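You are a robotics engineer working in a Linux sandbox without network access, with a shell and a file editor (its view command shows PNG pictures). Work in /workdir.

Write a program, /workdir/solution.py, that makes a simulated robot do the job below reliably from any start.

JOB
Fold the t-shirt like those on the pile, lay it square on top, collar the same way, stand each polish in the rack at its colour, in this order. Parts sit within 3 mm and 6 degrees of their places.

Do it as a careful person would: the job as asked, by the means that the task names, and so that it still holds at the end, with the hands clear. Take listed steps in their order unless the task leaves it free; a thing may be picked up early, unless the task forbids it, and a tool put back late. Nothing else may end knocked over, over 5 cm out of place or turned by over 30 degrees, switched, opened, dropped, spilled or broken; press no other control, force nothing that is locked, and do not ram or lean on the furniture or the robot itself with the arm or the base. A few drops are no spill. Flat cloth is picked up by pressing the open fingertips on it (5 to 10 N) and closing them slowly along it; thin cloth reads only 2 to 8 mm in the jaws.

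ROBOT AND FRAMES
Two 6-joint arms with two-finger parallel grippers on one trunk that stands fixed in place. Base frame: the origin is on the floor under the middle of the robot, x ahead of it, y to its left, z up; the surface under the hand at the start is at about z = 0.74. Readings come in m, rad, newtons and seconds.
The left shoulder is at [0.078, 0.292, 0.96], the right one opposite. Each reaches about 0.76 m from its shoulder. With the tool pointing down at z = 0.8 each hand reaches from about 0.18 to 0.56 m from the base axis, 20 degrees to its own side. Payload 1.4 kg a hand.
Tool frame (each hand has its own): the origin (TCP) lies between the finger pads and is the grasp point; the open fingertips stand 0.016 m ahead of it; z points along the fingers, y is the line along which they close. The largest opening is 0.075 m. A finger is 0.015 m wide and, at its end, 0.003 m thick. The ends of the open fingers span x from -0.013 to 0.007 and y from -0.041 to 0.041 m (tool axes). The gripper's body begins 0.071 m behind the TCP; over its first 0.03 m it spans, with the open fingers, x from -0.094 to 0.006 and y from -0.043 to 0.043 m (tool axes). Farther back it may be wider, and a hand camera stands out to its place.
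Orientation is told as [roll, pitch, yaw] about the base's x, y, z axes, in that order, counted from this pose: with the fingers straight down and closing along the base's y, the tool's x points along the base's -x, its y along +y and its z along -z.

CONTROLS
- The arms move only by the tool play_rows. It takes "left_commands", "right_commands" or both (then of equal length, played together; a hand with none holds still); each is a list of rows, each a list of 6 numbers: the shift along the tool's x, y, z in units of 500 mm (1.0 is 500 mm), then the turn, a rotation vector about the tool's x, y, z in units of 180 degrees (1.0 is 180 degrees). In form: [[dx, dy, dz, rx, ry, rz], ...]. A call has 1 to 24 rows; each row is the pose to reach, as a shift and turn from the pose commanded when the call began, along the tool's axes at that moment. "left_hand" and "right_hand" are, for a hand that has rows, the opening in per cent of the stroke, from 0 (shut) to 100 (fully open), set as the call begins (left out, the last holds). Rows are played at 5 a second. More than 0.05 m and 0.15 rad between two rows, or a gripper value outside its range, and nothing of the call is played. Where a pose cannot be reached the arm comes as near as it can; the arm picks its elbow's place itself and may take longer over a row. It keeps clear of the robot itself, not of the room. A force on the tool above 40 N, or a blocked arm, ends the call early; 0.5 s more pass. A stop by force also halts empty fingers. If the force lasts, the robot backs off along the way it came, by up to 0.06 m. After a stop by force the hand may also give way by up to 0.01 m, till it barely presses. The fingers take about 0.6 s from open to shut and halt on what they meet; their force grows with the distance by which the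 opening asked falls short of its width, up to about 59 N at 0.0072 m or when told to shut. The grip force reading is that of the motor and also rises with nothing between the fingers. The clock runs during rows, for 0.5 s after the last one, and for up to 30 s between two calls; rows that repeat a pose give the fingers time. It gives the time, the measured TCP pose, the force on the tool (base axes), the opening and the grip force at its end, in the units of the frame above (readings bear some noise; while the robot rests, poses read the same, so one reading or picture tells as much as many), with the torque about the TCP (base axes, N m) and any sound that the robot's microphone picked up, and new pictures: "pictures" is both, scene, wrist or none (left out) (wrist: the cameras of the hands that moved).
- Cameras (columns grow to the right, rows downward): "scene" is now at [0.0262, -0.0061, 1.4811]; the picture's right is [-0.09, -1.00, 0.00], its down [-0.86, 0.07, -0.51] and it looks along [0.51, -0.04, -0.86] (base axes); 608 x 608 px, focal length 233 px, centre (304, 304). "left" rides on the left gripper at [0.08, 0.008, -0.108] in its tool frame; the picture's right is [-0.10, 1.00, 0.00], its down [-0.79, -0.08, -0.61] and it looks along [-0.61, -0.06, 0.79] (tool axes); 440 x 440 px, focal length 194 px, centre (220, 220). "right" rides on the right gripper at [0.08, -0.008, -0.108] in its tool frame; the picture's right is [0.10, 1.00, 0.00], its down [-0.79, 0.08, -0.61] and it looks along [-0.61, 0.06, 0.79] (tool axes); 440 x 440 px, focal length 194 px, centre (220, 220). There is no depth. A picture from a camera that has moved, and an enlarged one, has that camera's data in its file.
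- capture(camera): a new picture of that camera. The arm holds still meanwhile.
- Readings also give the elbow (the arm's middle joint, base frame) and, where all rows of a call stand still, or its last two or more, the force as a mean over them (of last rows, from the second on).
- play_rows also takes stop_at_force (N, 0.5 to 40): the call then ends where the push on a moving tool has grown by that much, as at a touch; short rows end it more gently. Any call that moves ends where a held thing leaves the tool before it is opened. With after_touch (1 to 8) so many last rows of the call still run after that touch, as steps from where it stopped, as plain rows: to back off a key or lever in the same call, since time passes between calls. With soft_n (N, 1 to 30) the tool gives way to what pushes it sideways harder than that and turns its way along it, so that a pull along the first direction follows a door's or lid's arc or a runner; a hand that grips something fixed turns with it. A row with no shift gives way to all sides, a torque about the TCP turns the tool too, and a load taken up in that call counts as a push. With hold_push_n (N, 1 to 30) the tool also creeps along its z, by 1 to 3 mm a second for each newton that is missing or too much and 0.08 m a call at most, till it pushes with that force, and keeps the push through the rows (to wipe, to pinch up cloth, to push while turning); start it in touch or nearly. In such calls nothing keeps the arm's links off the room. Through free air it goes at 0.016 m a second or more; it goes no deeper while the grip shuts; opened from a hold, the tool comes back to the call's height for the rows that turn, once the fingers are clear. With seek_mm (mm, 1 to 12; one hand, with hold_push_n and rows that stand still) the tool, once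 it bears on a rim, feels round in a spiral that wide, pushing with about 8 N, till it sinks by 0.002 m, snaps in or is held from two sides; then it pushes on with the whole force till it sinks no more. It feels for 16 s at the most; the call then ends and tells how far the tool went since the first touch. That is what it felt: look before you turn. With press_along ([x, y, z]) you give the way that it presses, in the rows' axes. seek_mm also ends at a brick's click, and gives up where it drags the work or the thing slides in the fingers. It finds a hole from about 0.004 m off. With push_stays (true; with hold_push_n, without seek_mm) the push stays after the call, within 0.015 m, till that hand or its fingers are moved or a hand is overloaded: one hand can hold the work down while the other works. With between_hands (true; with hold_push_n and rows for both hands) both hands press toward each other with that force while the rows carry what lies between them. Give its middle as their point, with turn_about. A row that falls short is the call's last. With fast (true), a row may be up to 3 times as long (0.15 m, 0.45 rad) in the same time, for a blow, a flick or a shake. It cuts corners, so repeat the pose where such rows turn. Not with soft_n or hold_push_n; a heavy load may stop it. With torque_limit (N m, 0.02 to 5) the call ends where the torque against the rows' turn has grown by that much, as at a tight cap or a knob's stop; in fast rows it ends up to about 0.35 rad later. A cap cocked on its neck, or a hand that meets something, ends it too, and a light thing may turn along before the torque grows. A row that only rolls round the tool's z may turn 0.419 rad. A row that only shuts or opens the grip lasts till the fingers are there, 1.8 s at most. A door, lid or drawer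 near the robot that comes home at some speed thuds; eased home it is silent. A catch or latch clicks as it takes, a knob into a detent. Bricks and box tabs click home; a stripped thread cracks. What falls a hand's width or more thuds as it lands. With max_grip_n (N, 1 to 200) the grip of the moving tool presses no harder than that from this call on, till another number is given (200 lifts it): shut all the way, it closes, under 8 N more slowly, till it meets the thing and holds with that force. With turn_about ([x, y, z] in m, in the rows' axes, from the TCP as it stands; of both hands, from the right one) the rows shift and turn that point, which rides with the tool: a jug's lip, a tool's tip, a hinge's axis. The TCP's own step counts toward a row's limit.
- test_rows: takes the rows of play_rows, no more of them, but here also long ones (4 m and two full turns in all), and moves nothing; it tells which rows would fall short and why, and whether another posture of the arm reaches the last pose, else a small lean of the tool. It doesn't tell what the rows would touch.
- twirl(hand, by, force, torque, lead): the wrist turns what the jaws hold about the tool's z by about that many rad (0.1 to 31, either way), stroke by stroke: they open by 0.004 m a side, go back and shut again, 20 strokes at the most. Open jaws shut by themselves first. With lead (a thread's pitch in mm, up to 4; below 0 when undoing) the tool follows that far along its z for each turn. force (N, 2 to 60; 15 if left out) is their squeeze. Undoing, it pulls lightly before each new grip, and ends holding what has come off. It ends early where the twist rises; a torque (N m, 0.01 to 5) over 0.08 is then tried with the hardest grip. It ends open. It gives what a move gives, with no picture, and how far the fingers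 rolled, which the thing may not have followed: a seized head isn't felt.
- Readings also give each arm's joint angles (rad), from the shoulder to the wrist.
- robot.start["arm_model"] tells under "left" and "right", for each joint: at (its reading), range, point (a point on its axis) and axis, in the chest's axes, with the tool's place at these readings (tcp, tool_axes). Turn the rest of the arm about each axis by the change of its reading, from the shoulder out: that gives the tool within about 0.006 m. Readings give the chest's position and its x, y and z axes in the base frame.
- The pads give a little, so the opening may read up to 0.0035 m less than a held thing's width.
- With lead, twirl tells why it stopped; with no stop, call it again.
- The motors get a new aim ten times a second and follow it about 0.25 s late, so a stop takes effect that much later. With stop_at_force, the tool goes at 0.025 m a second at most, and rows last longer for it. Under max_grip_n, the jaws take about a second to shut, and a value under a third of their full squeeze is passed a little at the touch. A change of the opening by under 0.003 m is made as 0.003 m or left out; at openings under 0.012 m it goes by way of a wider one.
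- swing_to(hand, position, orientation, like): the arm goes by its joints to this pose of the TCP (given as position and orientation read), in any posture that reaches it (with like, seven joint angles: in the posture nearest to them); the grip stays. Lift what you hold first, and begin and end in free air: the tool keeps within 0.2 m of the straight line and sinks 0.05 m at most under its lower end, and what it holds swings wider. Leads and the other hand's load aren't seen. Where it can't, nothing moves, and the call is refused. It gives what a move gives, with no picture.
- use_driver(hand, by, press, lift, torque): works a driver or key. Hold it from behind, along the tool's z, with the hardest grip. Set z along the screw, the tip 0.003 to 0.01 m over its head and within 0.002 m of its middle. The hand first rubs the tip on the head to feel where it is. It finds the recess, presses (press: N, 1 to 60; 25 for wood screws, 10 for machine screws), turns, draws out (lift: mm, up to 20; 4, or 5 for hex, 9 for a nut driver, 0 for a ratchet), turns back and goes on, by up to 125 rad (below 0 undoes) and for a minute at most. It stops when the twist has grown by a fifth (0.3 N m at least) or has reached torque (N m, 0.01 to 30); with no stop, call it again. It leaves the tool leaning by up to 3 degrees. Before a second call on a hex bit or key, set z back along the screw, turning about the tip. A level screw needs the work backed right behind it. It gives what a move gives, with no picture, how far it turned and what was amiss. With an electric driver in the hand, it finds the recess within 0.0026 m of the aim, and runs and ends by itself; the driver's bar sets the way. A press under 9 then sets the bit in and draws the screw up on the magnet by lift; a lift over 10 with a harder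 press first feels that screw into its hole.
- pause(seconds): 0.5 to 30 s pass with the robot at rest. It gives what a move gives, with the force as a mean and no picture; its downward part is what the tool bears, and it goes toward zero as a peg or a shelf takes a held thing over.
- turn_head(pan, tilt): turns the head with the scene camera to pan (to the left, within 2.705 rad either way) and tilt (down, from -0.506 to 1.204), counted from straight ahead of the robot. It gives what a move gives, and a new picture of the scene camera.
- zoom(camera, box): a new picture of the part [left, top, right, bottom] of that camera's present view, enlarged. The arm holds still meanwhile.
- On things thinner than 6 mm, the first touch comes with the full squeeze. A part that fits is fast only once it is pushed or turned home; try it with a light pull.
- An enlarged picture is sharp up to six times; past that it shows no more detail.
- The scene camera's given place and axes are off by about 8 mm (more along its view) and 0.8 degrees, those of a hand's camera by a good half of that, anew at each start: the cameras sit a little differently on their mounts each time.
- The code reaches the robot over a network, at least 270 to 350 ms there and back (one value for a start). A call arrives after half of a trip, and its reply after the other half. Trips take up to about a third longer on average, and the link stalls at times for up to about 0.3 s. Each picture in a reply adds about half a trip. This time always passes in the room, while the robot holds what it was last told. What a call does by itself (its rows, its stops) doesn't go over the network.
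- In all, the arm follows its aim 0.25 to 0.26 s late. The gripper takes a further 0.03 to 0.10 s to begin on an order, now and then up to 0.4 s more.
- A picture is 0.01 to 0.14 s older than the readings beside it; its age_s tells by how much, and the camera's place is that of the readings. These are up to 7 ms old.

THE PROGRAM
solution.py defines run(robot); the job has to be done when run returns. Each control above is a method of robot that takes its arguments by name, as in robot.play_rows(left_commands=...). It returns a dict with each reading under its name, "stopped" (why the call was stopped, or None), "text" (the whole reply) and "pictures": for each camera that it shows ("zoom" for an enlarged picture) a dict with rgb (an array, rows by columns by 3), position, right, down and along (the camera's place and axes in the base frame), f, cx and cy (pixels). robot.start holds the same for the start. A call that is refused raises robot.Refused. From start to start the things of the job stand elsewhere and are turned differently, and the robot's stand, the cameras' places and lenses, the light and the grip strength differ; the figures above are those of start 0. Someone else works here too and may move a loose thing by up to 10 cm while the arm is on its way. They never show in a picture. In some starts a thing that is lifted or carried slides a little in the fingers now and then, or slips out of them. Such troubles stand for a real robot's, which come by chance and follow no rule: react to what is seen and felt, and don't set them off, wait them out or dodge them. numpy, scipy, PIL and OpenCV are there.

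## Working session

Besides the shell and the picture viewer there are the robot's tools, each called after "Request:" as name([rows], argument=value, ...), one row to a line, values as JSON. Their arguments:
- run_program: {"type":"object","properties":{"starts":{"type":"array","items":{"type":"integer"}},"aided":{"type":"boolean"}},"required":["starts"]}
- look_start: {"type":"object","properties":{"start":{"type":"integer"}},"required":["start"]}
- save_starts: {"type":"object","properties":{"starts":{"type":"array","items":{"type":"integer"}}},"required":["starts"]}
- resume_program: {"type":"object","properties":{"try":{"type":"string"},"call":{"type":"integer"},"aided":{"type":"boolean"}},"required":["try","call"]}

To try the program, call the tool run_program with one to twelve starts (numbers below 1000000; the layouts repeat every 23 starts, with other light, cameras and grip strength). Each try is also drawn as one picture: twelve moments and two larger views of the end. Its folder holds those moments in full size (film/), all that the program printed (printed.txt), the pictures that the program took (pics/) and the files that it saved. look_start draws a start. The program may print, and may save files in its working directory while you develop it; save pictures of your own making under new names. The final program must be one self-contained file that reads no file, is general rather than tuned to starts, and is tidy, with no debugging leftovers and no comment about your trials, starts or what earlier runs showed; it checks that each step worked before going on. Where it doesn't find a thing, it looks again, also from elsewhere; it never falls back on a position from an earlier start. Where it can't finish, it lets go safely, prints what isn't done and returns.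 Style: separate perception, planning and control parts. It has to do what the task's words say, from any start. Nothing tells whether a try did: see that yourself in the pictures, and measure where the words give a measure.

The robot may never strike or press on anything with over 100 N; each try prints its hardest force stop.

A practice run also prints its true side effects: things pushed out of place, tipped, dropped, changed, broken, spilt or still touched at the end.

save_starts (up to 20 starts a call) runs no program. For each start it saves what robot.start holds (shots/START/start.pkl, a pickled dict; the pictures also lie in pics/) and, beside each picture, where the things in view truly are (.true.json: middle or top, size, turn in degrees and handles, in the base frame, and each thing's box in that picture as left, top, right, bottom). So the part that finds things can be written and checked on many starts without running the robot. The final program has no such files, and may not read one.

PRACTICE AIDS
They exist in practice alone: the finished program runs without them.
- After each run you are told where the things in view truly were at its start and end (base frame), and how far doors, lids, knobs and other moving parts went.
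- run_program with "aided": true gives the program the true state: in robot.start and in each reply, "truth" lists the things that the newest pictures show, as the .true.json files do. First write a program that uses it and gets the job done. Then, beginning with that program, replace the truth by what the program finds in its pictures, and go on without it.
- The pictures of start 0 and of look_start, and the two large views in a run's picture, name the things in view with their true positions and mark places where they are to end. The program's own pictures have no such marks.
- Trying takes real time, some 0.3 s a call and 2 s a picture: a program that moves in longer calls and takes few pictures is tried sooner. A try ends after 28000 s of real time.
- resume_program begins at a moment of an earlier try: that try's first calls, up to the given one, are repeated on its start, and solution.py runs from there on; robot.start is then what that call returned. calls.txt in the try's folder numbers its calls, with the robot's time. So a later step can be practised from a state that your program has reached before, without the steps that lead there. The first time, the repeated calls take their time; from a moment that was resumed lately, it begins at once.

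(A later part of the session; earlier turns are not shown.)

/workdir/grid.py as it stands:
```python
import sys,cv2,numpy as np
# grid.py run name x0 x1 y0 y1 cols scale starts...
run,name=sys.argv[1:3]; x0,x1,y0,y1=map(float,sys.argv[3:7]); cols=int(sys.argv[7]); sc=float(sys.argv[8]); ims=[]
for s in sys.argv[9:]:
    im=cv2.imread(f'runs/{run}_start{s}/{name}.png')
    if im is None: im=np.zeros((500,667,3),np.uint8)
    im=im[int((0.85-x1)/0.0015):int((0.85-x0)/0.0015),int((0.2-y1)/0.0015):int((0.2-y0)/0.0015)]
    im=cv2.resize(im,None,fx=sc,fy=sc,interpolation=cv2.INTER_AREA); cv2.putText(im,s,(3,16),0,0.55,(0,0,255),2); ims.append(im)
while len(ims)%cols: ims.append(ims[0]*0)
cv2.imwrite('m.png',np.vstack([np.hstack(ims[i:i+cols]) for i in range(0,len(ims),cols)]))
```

Request:
run_program(starts=[0,23,46,69,92,115,138,161,47,70,93,116], aided=true)

```text
start 0: the program ran to its end; ended at 149 s after 56 calls; force stops 0; side effects: none; picture: runs/017_start0/film.png
truly, at the start (base frame, m): green t-shirt middle [0.524, -0.14, 0.742], its own corners (two of the hem, then the upper outer ends) [[0.264, 0.042, 0.742], [0.264, -0.322, 0.743], [0.651, -0.415, 0.743], [0.651, 0.134, 0.743]], the middle of its top edge [0.748, -0.14, 0.742], 100% lying open; party rack middle [0.665, 0.279, 0.75], turned -38.0 degrees; party polish middle [0.597, 0.154, 0.766], turned -81.0 degrees; party polish middle [0.514, 0.343, 0.766], turned 145.0 degrees; party polish middle [0.514, 0.15, 0.766], turned -52.0 degrees; party polish middle [0.415, 0.123, 0.766], turned -143.0 degrees; party polish middle [0.452, 0.228, 0.766], turned 179.0 degrees
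truly, at the end (base frame, m): green t-shirt middle [0.486, -0.195, 0.754], its own corners (two of the hem, then the upper outer ends) [[0.51, -0.079, 0.746], [0.563, -0.212, 0.741], [0.553, -0.206, 0.754], [0.565, -0.192, 0.741]], the middle of its top edge [0.633, -0.239, 0.742], 36% lying open; party rack middle [0.665, 0.279, 0.75], turned -38.0 degrees; party polish middle [0.597, 0.154, 0.766], turned -81.0 degrees; party polish middle [0.514, 0.343, 0.766], turned 145.0 degrees; party polish middle [0.514, 0.15, 0.766], turned -52.0 degrees; party polish middle [0.415, 0.123, 0.766], turned -143.0 degrees; party polish middle [0.452, 0.228, 0.766], turned 179.0 degrees; folded green t-shirt middle [0.472, -0.57, 0.771], turned -85.0 degrees; folded green t-shirt middle [0.473, -0.563, 0.75], turned -87.0 degrees

start 23: the program ran to its end; ended at 141 s after 51 calls; force stops 0; side effects: none; picture: runs/017_start23/film.png
truly, at the start (base frame, m): green t-shirt middle [0.524, -0.14, 0.742], its own corners (two of the hem, then the upper outer ends) [[0.264, 0.042, 0.742], [0.264, -0.322, 0.743], [0.651, -0.414, 0.743], [0.651, 0.134, 0.743]], the middle of its top edge [0.748, -0.14, 0.742], 100% lying open; party rack middle [0.665, 0.279, 0.75], turned -38.0 degrees; party polish middle [0.597, 0.154, 0.766], turned -81.0 degrees; party polish middle [0.514, 0.343, 0.766], turned 145.0 degrees; party polish middle [0.514, 0.15, 0.766], turned -52.0 degrees; party polish middle [0.415, 0.123, 0.766], turned -143.0 degrees; party polish middle [0.452, 0.228, 0.766], turned 179.0 degrees
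truly, at the end (base frame, m): green t-shirt middle [0.464, -0.484, 0.775], its own corners (two of the hem, then the upper outer ends) [[0.506, -0.299, 0.745], [0.594, -0.46, 0.751], [0.515, -0.565, 0.782], [0.555, -0.382, 0.746]], the middle of its top edge [0.558, -0.604, 0.783], 41% lying open; party rack middle [0.665, 0.279, 0.75], turned -38.0 degrees; party polish middle [0.597, 0.154, 0.766], turned -81.0 degrees; party polish middle [0.514, 0.343, 0.766], turned 145.0 degrees; party polish middle [0.514, 0.15, 0.766], turned -52.0 degrees; party polish middle [0.415, 0.123, 0.766], turned -143.0 degrees; party polish middle [0.452, 0.228, 0.766], turned 179.0 degrees; folded green t-shirt middle [0.472, -0.57, 0.771], turned -85.0 degrees; folded green t-shirt middle [0.473, -0.563, 0.75], turned -87.0 degrees

start 46: the program ran to its end; ended at 127 s after 48 calls; force stops 0; side effects: none; picture: runs/017_start46/film.png
truly, at the start (base frame, m): green t-shirt middle [0.524, -0.14, 0.742], its own corners (two of the hem, then the upper outer ends) [[0.264, 0.042, 0.742], [0.264, -0.322, 0.743], [0.651, -0.415, 0.743], [0.651, 0.134, 0.743]], the middle of its top edge [0.748, -0.14, 0.742], 100% lying open; party rack middle [0.665, 0.279, 0.75], turned -38.0 degrees; party polish middle [0.597, 0.154, 0.766], turned -81.0 degrees; party polish middle [0.514, 0.343, 0.766], turned 145.0 degrees; party polish middle [0.514, 0.15, 0.766], turned -52.0 degrees; party polish middle [0.415, 0.123, 0.766], turned -143.0 degrees; party polish middle [0.452, 0.228, 0.766], turned 179.0 degrees
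truly, at the end (base frame, m): green t-shirt middle [0.481, -0.576, 0.791], its own corners (two of the hem, then the upper outer ends) [[0.567, -0.493, 0.779], [0.582, -0.63, 0.782], [0.541, -0.584, 0.787], [0.563, -0.54, 0.785]], the middle of its top edge [0.595, -0.628, 0.776], 31% lying open; party rack middle [0.665, 0.279, 0.75], turned -38.0 degrees; party polish middle [0.597, 0.154, 0.766], turned -81.0 degrees; party polish middle [0.514, 0.343, 0.766], turned 145.0 degrees; party polish middle [0.514, 0.15, 0.766], turned -52.0 degrees; party polish middle [0.415, 0.123, 0.766], turned -143.0 degrees; party polish middle [0.452, 0.228, 0.766], turned 179.0 degrees; folded green t-shirt middle [0.448, -0.583, 0.771], turned -86.0 degrees; folded green t-shirt middle [0.468, -0.566, 0.75], turned -88.0 degrees

start 69: the program ran to its end; ended at 121 s after 42 calls; force stops 0; side effects: none; picture: runs/017_start69/film.png
truly, at the start (base frame, m): green t-shirt middle [0.524, -0.14, 0.742], its own corners (two of the hem, then the upper outer ends) [[0.264, 0.042, 0.742], [0.264, -0.322, 0.743], [0.651, -0.415, 0.743], [0.651, 0.134, 0.743]], the middle of its top edge [0.748, -0.14, 0.742], 100% lying open; party rack middle [0.665, 0.279, 0.75], turned -38.0 degrees; party polish middle [0.597, 0.154, 0.766], turned -81.0 degrees; party polish middle [0.514, 0.343, 0.766], turned 145.0 degrees; party polish middle [0.514, 0.15, 0.766], turned -52.0 degrees; party polish middle [0.415, 0.123, 0.766], turned -143.0 degrees; party polish middle [0.452, 0.228, 0.766], turned 179.0 degrees
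truly, at the end (base frame, m): green t-shirt middle [0.471, -0.57, 0.783], its own corners (two of the hem, then the upper outer ends) [[0.503, -0.44, 0.762], [0.588, -0.599, 0.783], [0.533, -0.604, 0.787], [0.602, -0.462, 0.741]], the middle of its top edge [0.589, -0.672, 0.768], 39% lying open; party rack middle [0.665, 0.279, 0.75], turned -38.0 degrees; party polish middle [0.597, 0.154, 0.766], turned -81.0 degrees; party polish middle [0.514, 0.343, 0.766], turned 145.0 degrees; party polish middle [0.514, 0.15, 0.766], turned -52.0 degrees; party polish middle [0.415, 0.123, 0.766], turned -143.0 degrees; party polish middle [0.452, 0.228, 0.766], turned 179.0 degrees; folded green t-shirt middle [0.471, -0.575, 0.771], turned -88.0 degrees; folded green t-shirt middle [0.473, -0.565, 0.75], turned -88.0 degrees

start 92: the program ran to its end; ended at 153 s after 55 calls; force stops 0; side effects: none; picture: runs/017_start92/film.png
truly, at the start (base frame, m): green t-shirt middle [0.524, -0.14, 0.742], its own corners (two of the hem, then the upper outer ends) [[0.264, 0.042, 0.742], [0.264, -0.322, 0.743], [0.651, -0.415, 0.743], [0.651, 0.134, 0.743]], the middle of its top edge [0.748, -0.14, 0.742], 100% lying open; party rack middle [0.665, 0.279, 0.75], turned -38.0 degrees; party polish middle [0.597, 0.154, 0.766], turned -81.0 degrees; party polish middle [0.514, 0.343, 0.766], turned 145.0 degrees; party polish middle [0.514, 0.15, 0.766], turned -52.0 degrees; party polish middle [0.415, 0.123, 0.766], turned -143.0 degrees; party polish middle [0.452, 0.228, 0.766], turned 179.0 degrees
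truly, at the end (base frame, m): green t-shirt middle [0.468, -0.547, 0.791], its own corners (two of the hem, then the upper outer ends) [[0.525, -0.443, 0.778], [0.548, -0.614, 0.784], [0.52, -0.566, 0.791], [0.533, -0.467, 0.786]], the middle of its top edge [0.586, -0.615, 0.783], 31% lying open; party rack middle [0.665, 0.279, 0.75], turned -38.0 degrees; party polish middle [0.597, 0.154, 0.766], turned -81.0 degrees; party polish middle [0.514, 0.343, 0.766], turned 145.0 degrees; party polish middle [0.514, 0.15, 0.766], turned -52.0 degrees; party polish middle [0.415, 0.123, 0.766], turned -143.0 degrees; party polish middle [0.452, 0.228, 0.766], turned 179.0 degrees; folded green t-shirt middle [0.473, -0.573, 0.771], turned -84.0 degrees; folded green t-shirt middle [0.473, -0.564, 0.75], turned -87.0 degrees

start 115: the program ran to its end; ended at 136 s after 51 calls; force stops 0; side effects: none; picture: runs/017_start115/film.png
truly, at the start (base frame, m): green t-shirt middle [0.524, -0.14, 0.742], its own corners (two of the hem, then the upper outer ends) [[0.264, 0.042, 0.742], [0.264, -0.322, 0.743], [0.651, -0.415, 0.743], [0.651, 0.134, 0.743]], the middle of its top edge [0.748, -0.14, 0.742], 100% lying open; party rack middle [0.665, 0.279, 0.75], turned -38.0 degrees; party polish middle [0.597, 0.154, 0.766], turned -81.0 degrees; party polish middle [0.514, 0.343, 0.766], turned 145.0 degrees; party polish middle [0.514, 0.15, 0.766], turned -52.0 degrees; party polish middle [0.415, 0.123, 0.766], turned -143.0 degrees; party polish middle [0.452, 0.228, 0.766], turned 179.0 degrees
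truly, at the end (base frame, m): green t-shirt middle [0.477, -0.464, 0.773], its own corners (two of the hem, then the upper outer ends) [[0.567, -0.307, 0.747], [0.593, -0.421, 0.745], [0.514, -0.622, 0.782], [0.594, -0.395, 0.745]], the middle of its top edge [0.504, -0.632, 0.785], 40% lying open; party rack middle [0.665, 0.279, 0.75], turned -38.0 degrees; party polish middle [0.597, 0.154, 0.766], turned -81.0 degrees; party polish middle [0.514, 0.343, 0.766], turned 145.0 degrees; party polish middle [0.514, 0.15, 0.766], turned -52.0 degrees; party polish middle [0.415, 0.123, 0.766], turned -143.0 degrees; party polish middle [0.452, 0.228, 0.766], turned 179.0 degrees; folded green t-shirt middle [0.472, -0.57, 0.771], turned -85.0 degrees; folded green t-shirt middle [0.473, -0.563, 0.75], turned -87.0 degrees

start 138: the program ran to its end; ended at 151 s after 54 calls; force stops 0; side effects: none; picture: runs/017_start138/film.png
truly, at the start (base frame, m): green t-shirt middle [0.524, -0.14, 0.742], its own corners (two of the hem, then the upper outer ends) [[0.264, 0.042, 0.742], [0.264, -0.322, 0.743], [0.651, -0.415, 0.743], [0.651, 0.134, 0.743]], the middle of its top edge [0.748, -0.14, 0.742], 100% lying open; party rack middle [0.665, 0.279, 0.75], turned -38.0 degrees; party polish middle [0.597, 0.154, 0.766], turned -81.0 degrees; party polish middle [0.514, 0.343, 0.766], turned 145.0 degrees; party polish middle [0.514, 0.15, 0.766], turned -52.0 degrees; party polish middle [0.415, 0.123, 0.766], turned -143.0 degrees; party polish middle [0.452, 0.228, 0.766], turned 179.0 degrees
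truly, at the end (base frame, m): green t-shirt middle [0.441, -0.548, 0.791], its own corners (two of the hem, then the upper outer ends) [[0.478, -0.443, 0.757], [0.513, -0.599, 0.792], [0.492, -0.555, 0.79], [0.488, -0.471, 0.764]], the middle of its top edge [0.569, -0.592, 0.783], 31% lying open; party rack middle [0.665, 0.279, 0.75], turned -38.0 degrees; party polish middle [0.597, 0.154, 0.766], turned -81.0 degrees; party polish middle [0.514, 0.343, 0.766], turned 145.0 degrees; party polish middle [0.514, 0.15, 0.766], turned -52.0 degrees; party polish middle [0.415, 0.123, 0.766], turned -143.0 degrees; party polish middle [0.452, 0.228, 0.766], turned 179.0 degrees; folded green t-shirt middle [0.472, -0.58, 0.771], turned -86.0 degrees; folded green t-shirt middle [0.473, -0.565, 0.75], turned -87.0 degrees

start 161: the program ran to its end; ended at 121 s after 42 calls; force stops 0; side effects: none; picture: runs/017_start161/film.png
truly, at the start (base frame, m): green t-shirt middle [0.524, -0.14, 0.742], its own corners (two of the hem, then the upper outer ends) [[0.264, 0.042, 0.742], [0.264, -0.322, 0.743], [0.651, -0.414, 0.743], [0.651, 0.134, 0.743]], the middle of its top edge [0.748, -0.14, 0.742], 100% lying open; party rack middle [0.665, 0.279, 0.75], turned -38.0 degrees; party polish middle [0.597, 0.154, 0.766], turned -81.0 degrees; party polish middle [0.514, 0.343, 0.766], turned 145.0 degrees; party polish middle [0.514, 0.15, 0.766], turned -52.0 degrees; party polish middle [0.415, 0.123, 0.766], turned -143.0 degrees; party polish middle [0.452, 0.228, 0.766], turned 179.0 degrees
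truly, at the end (base frame, m): green t-shirt middle [0.477, -0.566, 0.789], its own corners (two of the hem, then the upper outer ends) [[0.548, -0.459, 0.773], [0.566, -0.553, 0.786], [0.532, -0.609, 0.796], [0.581, -0.507, 0.783]], the middle of its top edge [0.596, -0.643, 0.753], 35% lying open; party rack middle [0.665, 0.279, 0.75], turned -38.0 degrees; party polish middle [0.597, 0.154, 0.766], turned -81.0 degrees; party polish middle [0.514, 0.343, 0.766], turned 145.0 degrees; party polish middle [0.514, 0.15, 0.766], turned -52.0 degrees; party polish middle [0.415, 0.123, 0.766], turned -143.0 degrees; party polish middle [0.452, 0.228, 0.766], turned 179.0 degrees; folded green t-shirt middle [0.466, -0.582, 0.771], turned -93.0 degrees; folded green t-shirt middle [0.471, -0.566, 0.75], turned -88.0 degrees

start 47: the program ran to its end; ended at 153 s after 55 calls; force stops 0; side effects: none; picture: runs/017_start47/film.png
truly, at the start (base frame, m): green t-shirt middle [0.474, -0.14, 0.742], its own corners (two of the hem, then the upper outer ends) [[0.214, 0.042, 0.742], [0.214, -0.322, 0.743], [0.601, -0.415, 0.743], [0.601, 0.134, 0.743]], the middle of its top edge [0.698, -0.14, 0.742], 100% lying open; party rack middle [0.635, 0.263, 0.75], turned -119.0 degrees; party polish middle [0.43, 0.134, 0.766], turned -119.0 degrees; party polish middle [0.46, 0.405, 0.766], turned -133.0 degrees; party polish middle [0.395, 0.313, 0.766], turned 53.0 degrees; party polish middle [0.4, 0.182, 0.766], turned -104.0 degrees; party polish middle [0.423, 0.23, 0.766], turned 84.0 degrees
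truly, at the end (base frame, m): green t-shirt middle [0.41, -0.153, 0.755], its own corners (two of the hem, then the upper outer ends) [[0.458, -0.073, 0.741], [0.517, -0.219, 0.746], [0.456, -0.153, 0.745], [0.48, -0.098, 0.748]], the middle of its top edge [0.541, -0.206, 0.742], 33% lying open; party rack middle [0.635, 0.263, 0.75], turned -119.0 degrees; party polish middle [0.43, 0.134, 0.766], turned -119.0 degrees; party polish middle [0.46, 0.405, 0.766], turned -133.0 degrees; party polish middle [0.395, 0.313, 0.766], turned 53.0 degrees; party polish middle [0.4, 0.182, 0.766], turned -104.0 degrees; party polish middle [0.423, 0.23, 0.766], turned 84.0 degrees; folded green t-shirt middle [0.425, -0.569, 0.771], turned -102.0 degrees; folded green t-shirt middle [0.423, -0.569, 0.75], turned -105.0 degrees

start 70: the program ran to its end; ended at 140 s after 51 calls; force stops 0; side effects: none; picture: runs/017_start70/film.png
truly, at the start (base frame, m): green t-shirt middle [0.474, -0.14, 0.742], its own corners (two of the hem, then the upper outer ends) [[0.214, 0.042, 0.742], [0.214, -0.322, 0.743], [0.601, -0.415, 0.743], [0.601, 0.134, 0.743]], the middle of its top edge [0.698, -0.14, 0.742], 100% lying open; party rack middle [0.635, 0.263, 0.75], turned -119.0 degrees; party polish middle [0.43, 0.134, 0.766], turned -119.0 degrees; party polish middle [0.46, 0.405, 0.766], turned -133.0 degrees; party polish middle [0.395, 0.313, 0.766], turned 53.0 degrees; party polish middle [0.4, 0.182, 0.766], turned -104.0 degrees; party polish middle [0.423, 0.23, 0.766], turned 84.0 degrees
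truly, at the end (base frame, m): green t-shirt middle [0.445, -0.496, 0.776], its own corners (two of the hem, then the upper outer ends) [[0.608, -0.39, 0.75], [0.6, -0.523, 0.749], [0.459, -0.596, 0.786], [0.516, -0.462, 0.766]], the middle of its top edge [0.515, -0.56, 0.797], 37% lying open; party rack middle [0.635, 0.263, 0.75], turned -119.0 degrees; party polish middle [0.43, 0.134, 0.766], turned -119.0 degrees; party polish middle [0.46, 0.405, 0.766], turned -133.0 degrees; party polish middle [0.395, 0.313, 0.766], turned 53.0 degrees; party polish middle [0.4, 0.182, 0.766], turned -104.0 degrees; party polish middle [0.423, 0.23, 0.766], turned 84.0 degrees; folded green t-shirt middle [0.425, -0.569, 0.771], turned -102.0 degrees; folded green t-shirt middle [0.423, -0.569, 0.75], turned -105.0 degrees

start 93: the program ran to its end; ended at 123 s after 47 calls; force stops 0; side effects: none; picture: runs/017_start93/film.png
truly, at the start (base frame, m): green t-shirt middle [0.474, -0.14, 0.742], its own corners (two of the hem, then the upper outer ends) [[0.214, 0.042, 0.742], [0.214, -0.322, 0.743], [0.601, -0.415, 0.743], [0.601, 0.134, 0.743]], the middle of its top edge [0.698, -0.14, 0.742], 100% lying open; party rack middle [0.635, 0.263, 0.75], turned -119.0 degrees; party polish middle [0.43, 0.134, 0.766], turned -119.0 degrees; party polish middle [0.46, 0.405, 0.766], turned -133.0 degrees; party polish middle [0.395, 0.313, 0.766], turned 53.0 degrees; party polish middle [0.4, 0.182, 0.766], turned -104.0 degrees; party polish middle [0.423, 0.23, 0.766], turned 84.0 degrees
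truly, at the end (base frame, m): green t-shirt middle [0.411, -0.56, 0.787], its own corners (two of the hem, then the upper outer ends) [[0.519, -0.412, 0.748], [0.542, -0.653, 0.773], [0.438, -0.602, 0.787], [0.519, -0.537, 0.787]], the middle of its top edge [0.499, -0.654, 0.789], 35% lying open; party rack middle [0.635, 0.263, 0.75], turned -119.0 degrees; party polish middle [0.43, 0.134, 0.766], turned -119.0 degrees; party polish middle [0.46, 0.405, 0.766], turned -133.0 degrees; party polish middle [0.395, 0.313, 0.766], turned 53.0 degrees; party polish middle [0.4, 0.182, 0.766], turned -104.0 degrees; party polish middle [0.423, 0.23, 0.766], turned 84.0 degrees; folded green t-shirt middle [0.423, -0.568, 0.771], turned -103.0 degrees; folded green t-shirt middle [0.422, -0.569, 0.75], turned -105.0 degrees

start 116: the program ran to its end; ended at 139 s after 50 calls; force stops 0; side effects: none; picture: runs/017_start116/film.png
truly, at the start (base frame, m): green t-shirt middle [0.474, -0.14, 0.742], its own corners (two of the hem, then the upper outer ends) [[0.214, 0.042, 0.742], [0.214, -0.322, 0.743], [0.601, -0.415, 0.743], [0.601, 0.134, 0.743]], the middle of its top edge [0.698, -0.14, 0.742], 100% lying open; party rack middle [0.635, 0.263, 0.75], turned -119.0 degrees; party polish middle [0.43, 0.134, 0.766], turned -119.0 degrees; party polish middle [0.46, 0.405, 0.766], turned -133.0 degrees; party polish middle [0.395, 0.313, 0.766], turned 53.0 degrees; party polish middle [0.4, 0.182, 0.766], turned -104.0 degrees; party polish middle [0.423, 0.23, 0.766], turned 84.0 degrees
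truly, at the end (base frame, m): green t-shirt middle [0.521, -0.223, 0.751], its own corners (two of the hem, then the upper outer ends) [[0.577, -0.081, 0.753], [0.58, -0.272, 0.742], [0.574, -0.238, 0.754], [0.573, -0.254, 0.746]], the middle of its top edge [0.65, -0.258, 0.742], 36% lying open; party rack middle [0.635, 0.263, 0.75], turned -119.0 degrees; party polish middle [0.43, 0.134, 0.766], turned -119.0 degrees; party polish middle [0.46, 0.405, 0.766], turned -133.0 degrees; party polish middle [0.395, 0.313, 0.766], turned 53.0 degrees; party polish middle [0.4, 0.182, 0.766], turned -104.0 degrees; party polish middle [0.423, 0.23, 0.766], turned 84.0 degrees; folded green t-shirt middle [0.425, -0.569, 0.771], turned -102.0 degrees; folded green t-shirt middle [0.423, -0.569, 0.75], turned -105.0 degrees
```

```bash
cd /workdir; S="0 23 46 69 92 115 138 161 47 70 93 116"; for n in a_slid b_packet b_staged c_end d_nudge; do python3 grid.py 017 $n 0.18 0.78 -0.75 0.05 6 0.6 $S 2>/dev/null; cp m.png m_$n.png; done; for s in $S; do echo == $s; grep -E "^\{|pinch|STRIP|PACKET|model|TEXT|UNRE|^\[" runs/017_start$s/log.txt | sed -E 's/ p \[.*gap/ gap/' | cut -c1-170; done
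```

```text
== 0
{ (0, (0.055, 0.055), 0.25, 0.24, 0.19, 'corner')
  23.3 pinch l gap 0.0019 59.3 
  35.2 pinch r gap 0.0031 59.0 
STRIP ang -20.170654296875 len 0.4750378923876913 box 0.2226371437070726 widths [0.219, 0.211, 0.21, 0.206, 0.205]
STRIP2 -14.681106567382812 [ 0.4936 -0.0572] [ 0.4408 -0.2587]
  78.1 pinch l gap 0.0074 30.6 
  83.2 pinch r gap 0.0067 35.3 
PACKET 3.103339257866858 len 0.2690846865474123 widths [0.233, 0.259, 0.253, 0.234, 0.222]
PACKET 77.87114692879436 len 0.26603630339338125 widths [0.244, 0.27, 0.271, 0.286, 0.258]
 124.3 pinch r gap 0.0 45.1 
model yaw err 6.2370749048340315
[([0.472, -0.57, 0.771], -85.0), ([0.473, -0.563, 0.75], -87.0)] [0.472, -0.57, 0.771] -85.0
== 23
{ (0, (0.045, 0.045), 0.25, 0.225, 0.19, 'corner')
  21.1 pinch l gap 0.0018 59.2 
  32.6 pinch r gap 0.0033 58.8 
STRIP ang -19.31635284423828 len 0.47207673973214465 box 0.2266647002105182 widths [0.222, 0.215, 0.208, 0.207, 0.203]
STRIP2 -13.392494201660156 [ 0.4895 -0.055 ] [ 0.4419 -0.2551]
  74.3 pinch l gap 0.0045 59.0 
  82.4 pinch r gap 0.0072 26.2 
PACKET -1.9998309396729088 len 0.26034782194687744 widths [0.227, 0.237, 0.24, 0.228, 0.218]
PACKET 24.820586303908712 len 0.2653743823521587 widths [0.231, 0.248, 0.258, 0.23, 0.215]
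 126.2 pinch r gap 0.0009 48.0 
model yaw err 6.024156064471782
== 46
{ (0, (0.06, 0.06), 0.245, 0.29, 0.17, 'keep')
  22.1 pinch l gap 0.002 58.9 
  34.6 pinch r gap 0.0031 58.8 
STRIP ang -24.08745574951172 len 0.4671748379151992 box 0.21364024360482925 widths [0.205, 0.187, 0.184, 0.184, 0.189]
STRIP2 -15.534782409667969 [ 0.4914 -0.069 ] [ 0.4413 -0.2491]
  76.0 pinch l gap 0.0047 58.8 
  84.0 pinch r gap 0.007 29.2 
model yaw err 15.448342086311953
[([0.448, -0.583, 0.771], -86.0), ([0.468, -0.566, 0.75], -88.0)] [0.472, -0.57, 0.771] -85.0
== 69
{ (10, (0.05, 0.035), 0.25, 0.23, 0.19, 'keep0')
  22.6 pinch l gap 0.0018 58.9 
  34.9 pinch r gap 0.0038 58.8 
STRIP ang -19.595726013183594 len 0.4694067939185758 box 0.22300223434266025 widths [0.219, 0.212, 0.214, 0.213, 0.209]
STRIP2 -15.976791381835938 [ 0.5045 -0.0518] [ 0.4459 -0.2563]
  79.4 pinch l gap 0.0073 27.8 
  84.4 pinch r gap 0.0071 41.7 
model yaw err 11.268876957216435
== 92
{ (0, (0.03, 0.03), 0.255, 0.22, 0.19, 'side')
  23.6 pinch l gap 0.0019 58.8 
  38.4 pinch r gap 0.0037 21.1 
STRIP ang -18.43494415283203 len 0.46335969225946405 box 0.21962021485426886 widths [0.211, 0.204, 0.204, 0.203, 0.202]
STRIP2 -10.859504699707031 [ 0.4794 -0.055 ] [ 0.4413 -0.2534]
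  80.3 pinch l gap 0.007 33.5 
  88.3 pinch r gap 0.0069 29.2 
PACKET 6.647314147315413 len 0.26933847477839745 widths [0.228, 0.245, 0.266, 0.234, 0.229]
PACKET 4.362882534850773 len 0.2683154890679247 widths [0.235, 0.253, 0.272, 0.229, 0.231]
 128.8 pinch r gap 0.0085 14.4 
model yaw err 4.307599368304068
[([0.473, -0.573, 0.771], -84.0), ([0.473, -0.564, 0.75], -87.0)] [0.472, -0.57, 0.771] -85.0
== 115
{ (None, (0.055, 0.055), 0.255, 0.22, 0.19, 'corner')
  23.3 pinch l gap 0.0017 58.6 
  34.9 pinch r gap 0.0031 59.1 
STRIP ang -20.440109252929688 len 0.4790793577001253 box 0.22816696334937575 widths [0.223, 0.217, 0.21, 0.209, 0.207]
STRIP2 -21.535125732421875 [ 0.5075 -0.0475] [ 0.4295 -0.245 ]
  76.3 pinch l gap 0.0035 59.1 
  81.0 pinch r gap 0.0065 32.5 
PACKET -14.526887653784033 len 0.2767503051751303 widths [0.218, 0.231, 0.245, 0.25, 0.228]
PACKET 60.13465468175273 len 0.22648918804975948 widths [0.242, 0.278, 0.268, 0.274, 0.114]
 120.4 pinch r gap 0.0031 59.0 
model yaw err 5.985144832176019
== 138
{ (0, (0.065, 0.065), 0.255, 0.22, 0.1, 'side')
  21.8 pinch l gap 0.0019 59.2 
  36.5 pinch r gap 0.0041 19.2 
STRIP ang -19.46410369873047 len 0.4655868171006454 box 0.2226546994826849 widths [0.221, 0.216, 0.209, 0.209, 0.207]
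STRIP2 -15.880134582519531 [ 0.4863 -0.0454] [ 0.4281 -0.2499]
  80.4 pinch l gap 0.0044 58.9 
  88.5 pinch r gap 0.0067 26.4 
PACKET 11.945913452341626 len 0.2668194743081595 widths [0.232, 0.269, 0.271, 0.229, 0.189]
PACKET 14.620270989505052 len 0.2674414928059519 widths [0.239, 0.276, 0.306, 0.227, 0.188]
 122.6 pinch r gap 0.0074 52.0 
model yaw err 4.173725337945996
[([0.472, -0.58, 0.771], -86.0), ([0.473, -0.565, 0.75], -87.0)] [0.472, -0.57, 0.771] -85.0
== 161
{ (10, (0.055, 0.045), 0.245, 0.29, 0.17, 'keep')
  22.2 pinch l gap 0.0018 59.0 
  33.9 pinch r gap 0.0032 59.2 
STRIP ang -21.179054260253906 len 0.48336800347541337 box 0.22416104591259461 widths [0.209, 0.208, 0.215, 0.218, 0.219]
STRIP2 -8.343894958496094 [ 0.4924 -0.0478] [ 0.4609 -0.2626]
  77.4 pinch l gap 0.0066 19.2 
  85.3 pinch r gap 0.0066 15.9 
model yaw err 12.351523072448316
== 47
{ (0, (0.055, 0.055), 0.25, 0.23, 0.1, 'corner')
  22.0 pinch l gap 0.0022 51.7 
  36.6 pinch r gap 0.004 19.4 
STRIP ang -20.60626220703125 len 0.470281257871309 box 0.23612442836126482 widths [0.231, 0.221, 0.207, 0.218, 0.223]
STRIP2 -17.10272979736328 [ 0.4809 -0.0348] [ 0.4188 -0.2365]
  80.5 pinch l gap 0.0063 15.8 
  88.5 pinch r gap 0.0076 29.2 
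PACKET 5.88338617769199 len 0.24435089274397842 widths [0.214, 0.246, 0.269, 0.24, 0.196]
PACKET 70.99858706343538 len 0.24317951418443265 widths [0.213, 0.245, 0.255, 0.259, 0.208]
 128.3 pinch r gap 0.0 39.0 
model yaw err 5.70180203225442
[([0.425, -0.569, 0.771], -102.0), ([0.423, -0.569, 0.75], -105.0)] [0.425, -0.569, 0.771] -102.0
== 70
{ (None, (0.04, 0.04), 0.25, 0.24, 0.19, 'corner')
  22.5 pinch l gap 0.0027 55.8 
  33.5 pinch r gap 0.0027 56.6 
STRIP ang -16.291183471679688 len 0.49281567977194835 box 0.24497430498881057 widths [0.238, 0.229, 0.217, 0.223, 0.229]
STRIP2 -18.066490173339844 [ 0.4873 -0.037 ] [ 0.4183 -0.2485]
  77.2 pinch l gap 0.0065 23.3 
  85.3 pinch r gap 0.0072 19.1 
PACKET -29.43902008264915 len 0.23597948791885426 widths [0.226, 0.241, 0.244, 0.247, 0.186]
PACKET 5.330924077108011 len 0.2360402976737342 widths [0.224, 0.242, 0.252, 0.238, 0.202]
 124.5 pinch r gap 0.0011 56.2 
model yaw err 6.0450659024777735
== 93
{ (15, (0.055, 0.055), 0.25, 0.23, 0.19, 'keep0')
  22.0 pinch l gap 0.0033 55.4 
  33.7 pinch r gap 0.0026 55.9 
STRIP ang -20.794113159179688 len 0.4916174297337786 box 0.2686367804997203 widths [0.267, 0.235, 0.225, 0.218, 0.214]
STRIP2 -17.192955017089844 [ 0.4827 -0.0494] [ 0.419  -0.2555]
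  75.5 pinch l gap 0.0043 56.6 
  83.7 pinch r gap 0.0066 24.2 
model yaw err 20.99935286420242
[([0.423, -0.568, 0.771], -103.0), ([0.422, -0.569, 0.75], -105.0)] [0.425, -0.569, 0.771] -102.0
== 116
{ (10, (0.05, 0.05), 0.255, 0.21, 0.17, 'corner')
  22.3 pinch l gap 0.0035 53.1 
  36.3 pinch r gap 0.0045 8.4 
STRIP ang -19.653823852539062 len 0.4678775618554562 box 0.2524540996588378 widths [0.252, 0.234, 0.228, 0.223, 0.216]
STRIP2 -15.679519653320312 [ 0.4743 -0.044 ] [ 0.4159 -0.252 ]
  76.1 pinch l gap 0.009 56.1 
  84.1 pinch r gap 0.0067 28.7 
PACKET 18.1454532719189 len 0.24022747875998135 widths [0.251, 0.283, 0.315, 0.27, 0.188]
PACKET 17.337524754581366 len 0.2399709610111735 widths [0.258, 0.288, 0.32, 0.3, 0.192]
 124.5 pinch r gap 0.0 40.6 
model yaw err 6.140135102952797
```

View /workdir/m_b_packet.png

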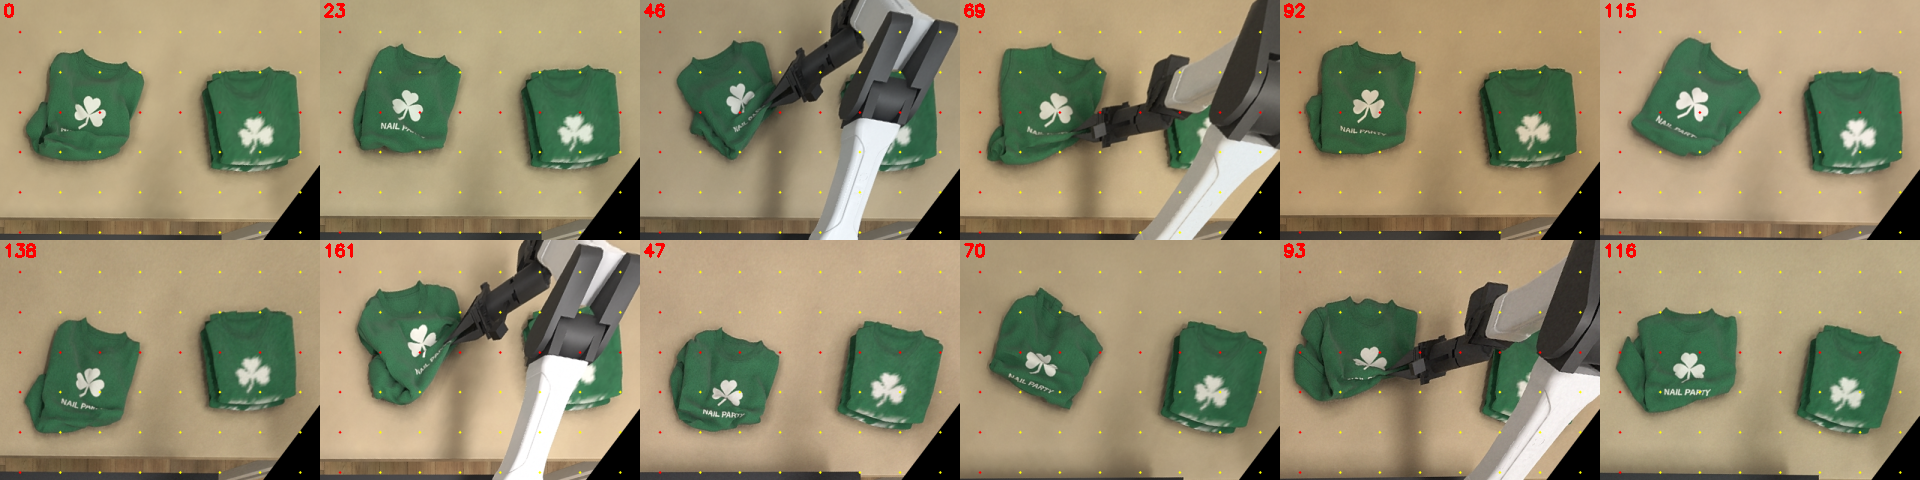

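View /workdir/m_c_end.png

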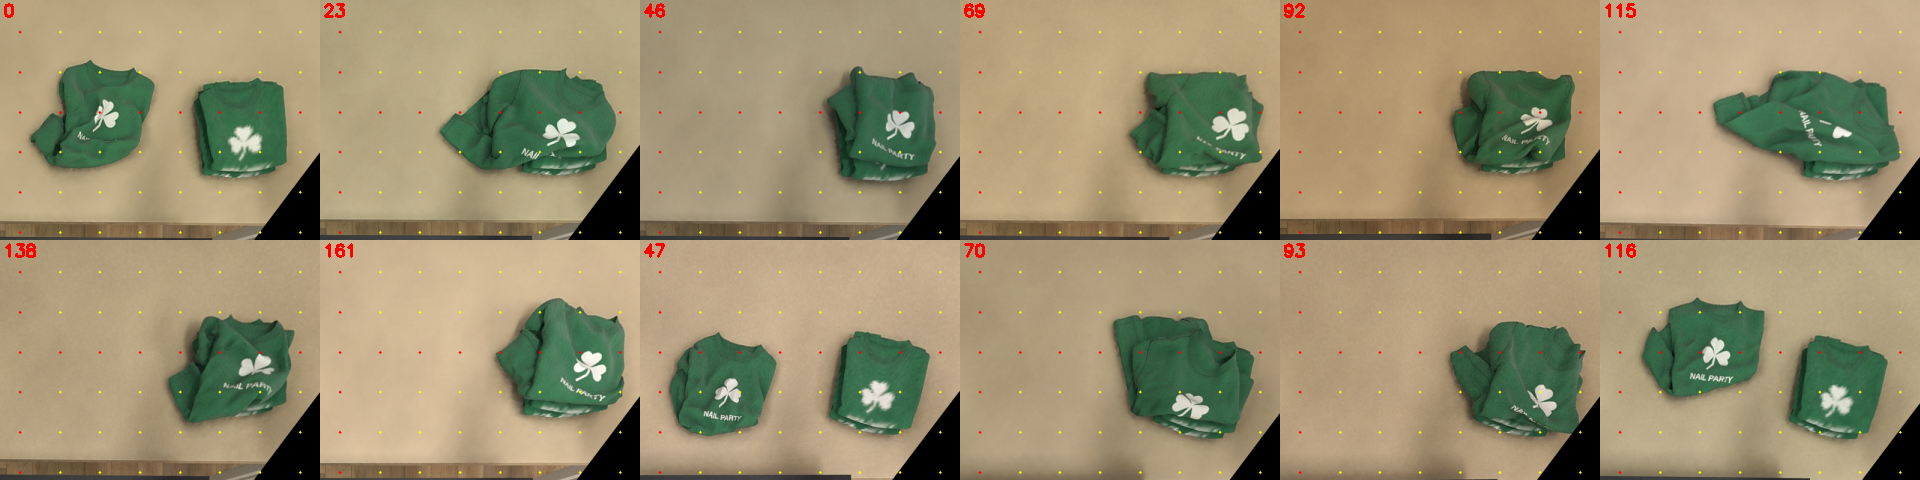

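View /workdir/m_b_staged.png

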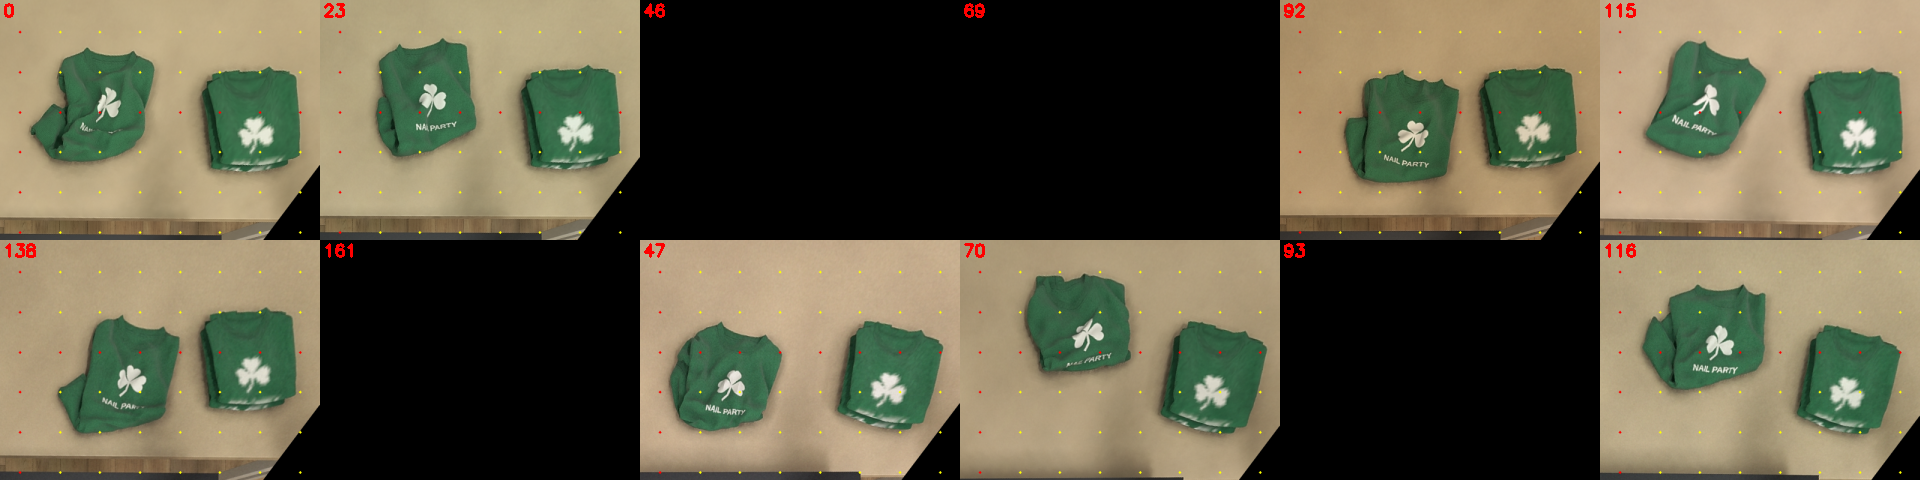

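```bash
cd /workdir; python3 grid.py 017 b_packet 0.28 0.72 -0.38 0.04 4 1.6 0 23 92 115 138 47 70 116; cp m.png m0.png;  python3 grid.py 017 a_slid 0.15 0.75 -0.38 0.04 6 1.0 0 23 92 115 138 47 70 116 46 69 161 93; grep -A14 STRIP2 runs/017_start92/log.txt | cut -c1-200
```

```text
STRIP2 -10.859504699707031 [ 0.4794 -0.055 ] [ 0.4413 -0.2534]
tool z [array([ 0.    , -0.5299, -0.848 ]), array([ 0.   ,  0.5  , -0.866])] [array([1., 0., 0.]), array([ 1., -0.,  0.])]
  73.9 above l p [ 0.4524 -0.0806  0.758 ] err [ 2.4 -5.6 16. ] rot [-0.3 -0.1 -0.1] F [-0.7, 1.0, 2.0] gap 0.0716 0.1 
  73.9 above r p [ 0.4485 -0.2282  0.7462] err [-1.5 -3.2  4.2] rot [-0.2 -0.4 -0.1] F [-3.7, -0.8, 3.6] gap 0.072 0.2 
  75.9 press l p [ 0.4532 -0.077   0.7439] err [ 3.2 -2.   1.9] rot [-0.5 -0.4  0.2] F [5.8, -4.9, -0.4] gap 0.0716 0.1 
  80.3 pinch l p [ 0.463  -0.0812  0.7396] err [13.  -6.2 -2.4] rot [-4.2 -2.6 -0.6] F [-0.2, -0.7, 6.7] gap 0.007 33.5 
  82.5 press r p [ 0.4501 -0.2273  0.7451] err [ 0.1 -2.3  3.1] rot [ 1.5 -0.7 -0.1] F [-2.6, -0.2, 4.5] gap 0.072 0.0 
  88.3 pinch r p [ 0.4546 -0.2267  0.7433] err [ 4.6 -1.7  1.3] rot [ 4.6 -1.3 -0.6] F [-3.6, 0.4, 10.9] gap 0.0069 29.2 
  90.0 up l p [ 0.4416 -0.0808  0.7582] err [  1.6  16.4 -39.5] rot [ 0.1  0.2 -0.1] F [4.7, -5.1, -4.3] gap 0.0069 33.2 
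  90.0 up r p [ 0.4381 -0.2154  0.7724] err [ -1.9 -11.5 -25.8] rot [ 0.8 -0.2 -0. ] F [4.0, -2.1, -2.3] gap 0.0067 28.2 
  95.7 lay l p [ 0.4466 -0.0734  0.8134] err [-0.9  0.6  1.4] rot [-0.1  0.  -0.5] F [8.4, -6.2, -2.4] gap 0.0065 30.9 
  95.7 lay r p [ 0.4472 -0.2269  0.8121] err [-0.3 -0.9  0.1] rot [0.2 0.1 0. ] F [5.2, -1.0, -0.3] gap 0.0067 28.3 
  97.2 lay l p [ 0.4237 -0.0769  0.7754] err [ 3.7 -2.9 15.4] rot [-0.7 -1.  -0.1] F [3.1, -1.7, 2.3] gap 0.0065 29.9 
  97.2 lay r p [ 0.4246 -0.2273  0.7647] err [ 4.6 -1.3  4.7] rot [ 0.1 -1.1 -0.1] F [1.4, -0.4, 2.4] gap 0.0067 27.3 
  99.2 away l p [ 0.419  -0.0433  0.8744] err [-1.  -1.1  3.5] rot [ 0.5  0.1 -0.1] F [-1.8, -0.4, -3.1] gap 0.0304 0.1 
```

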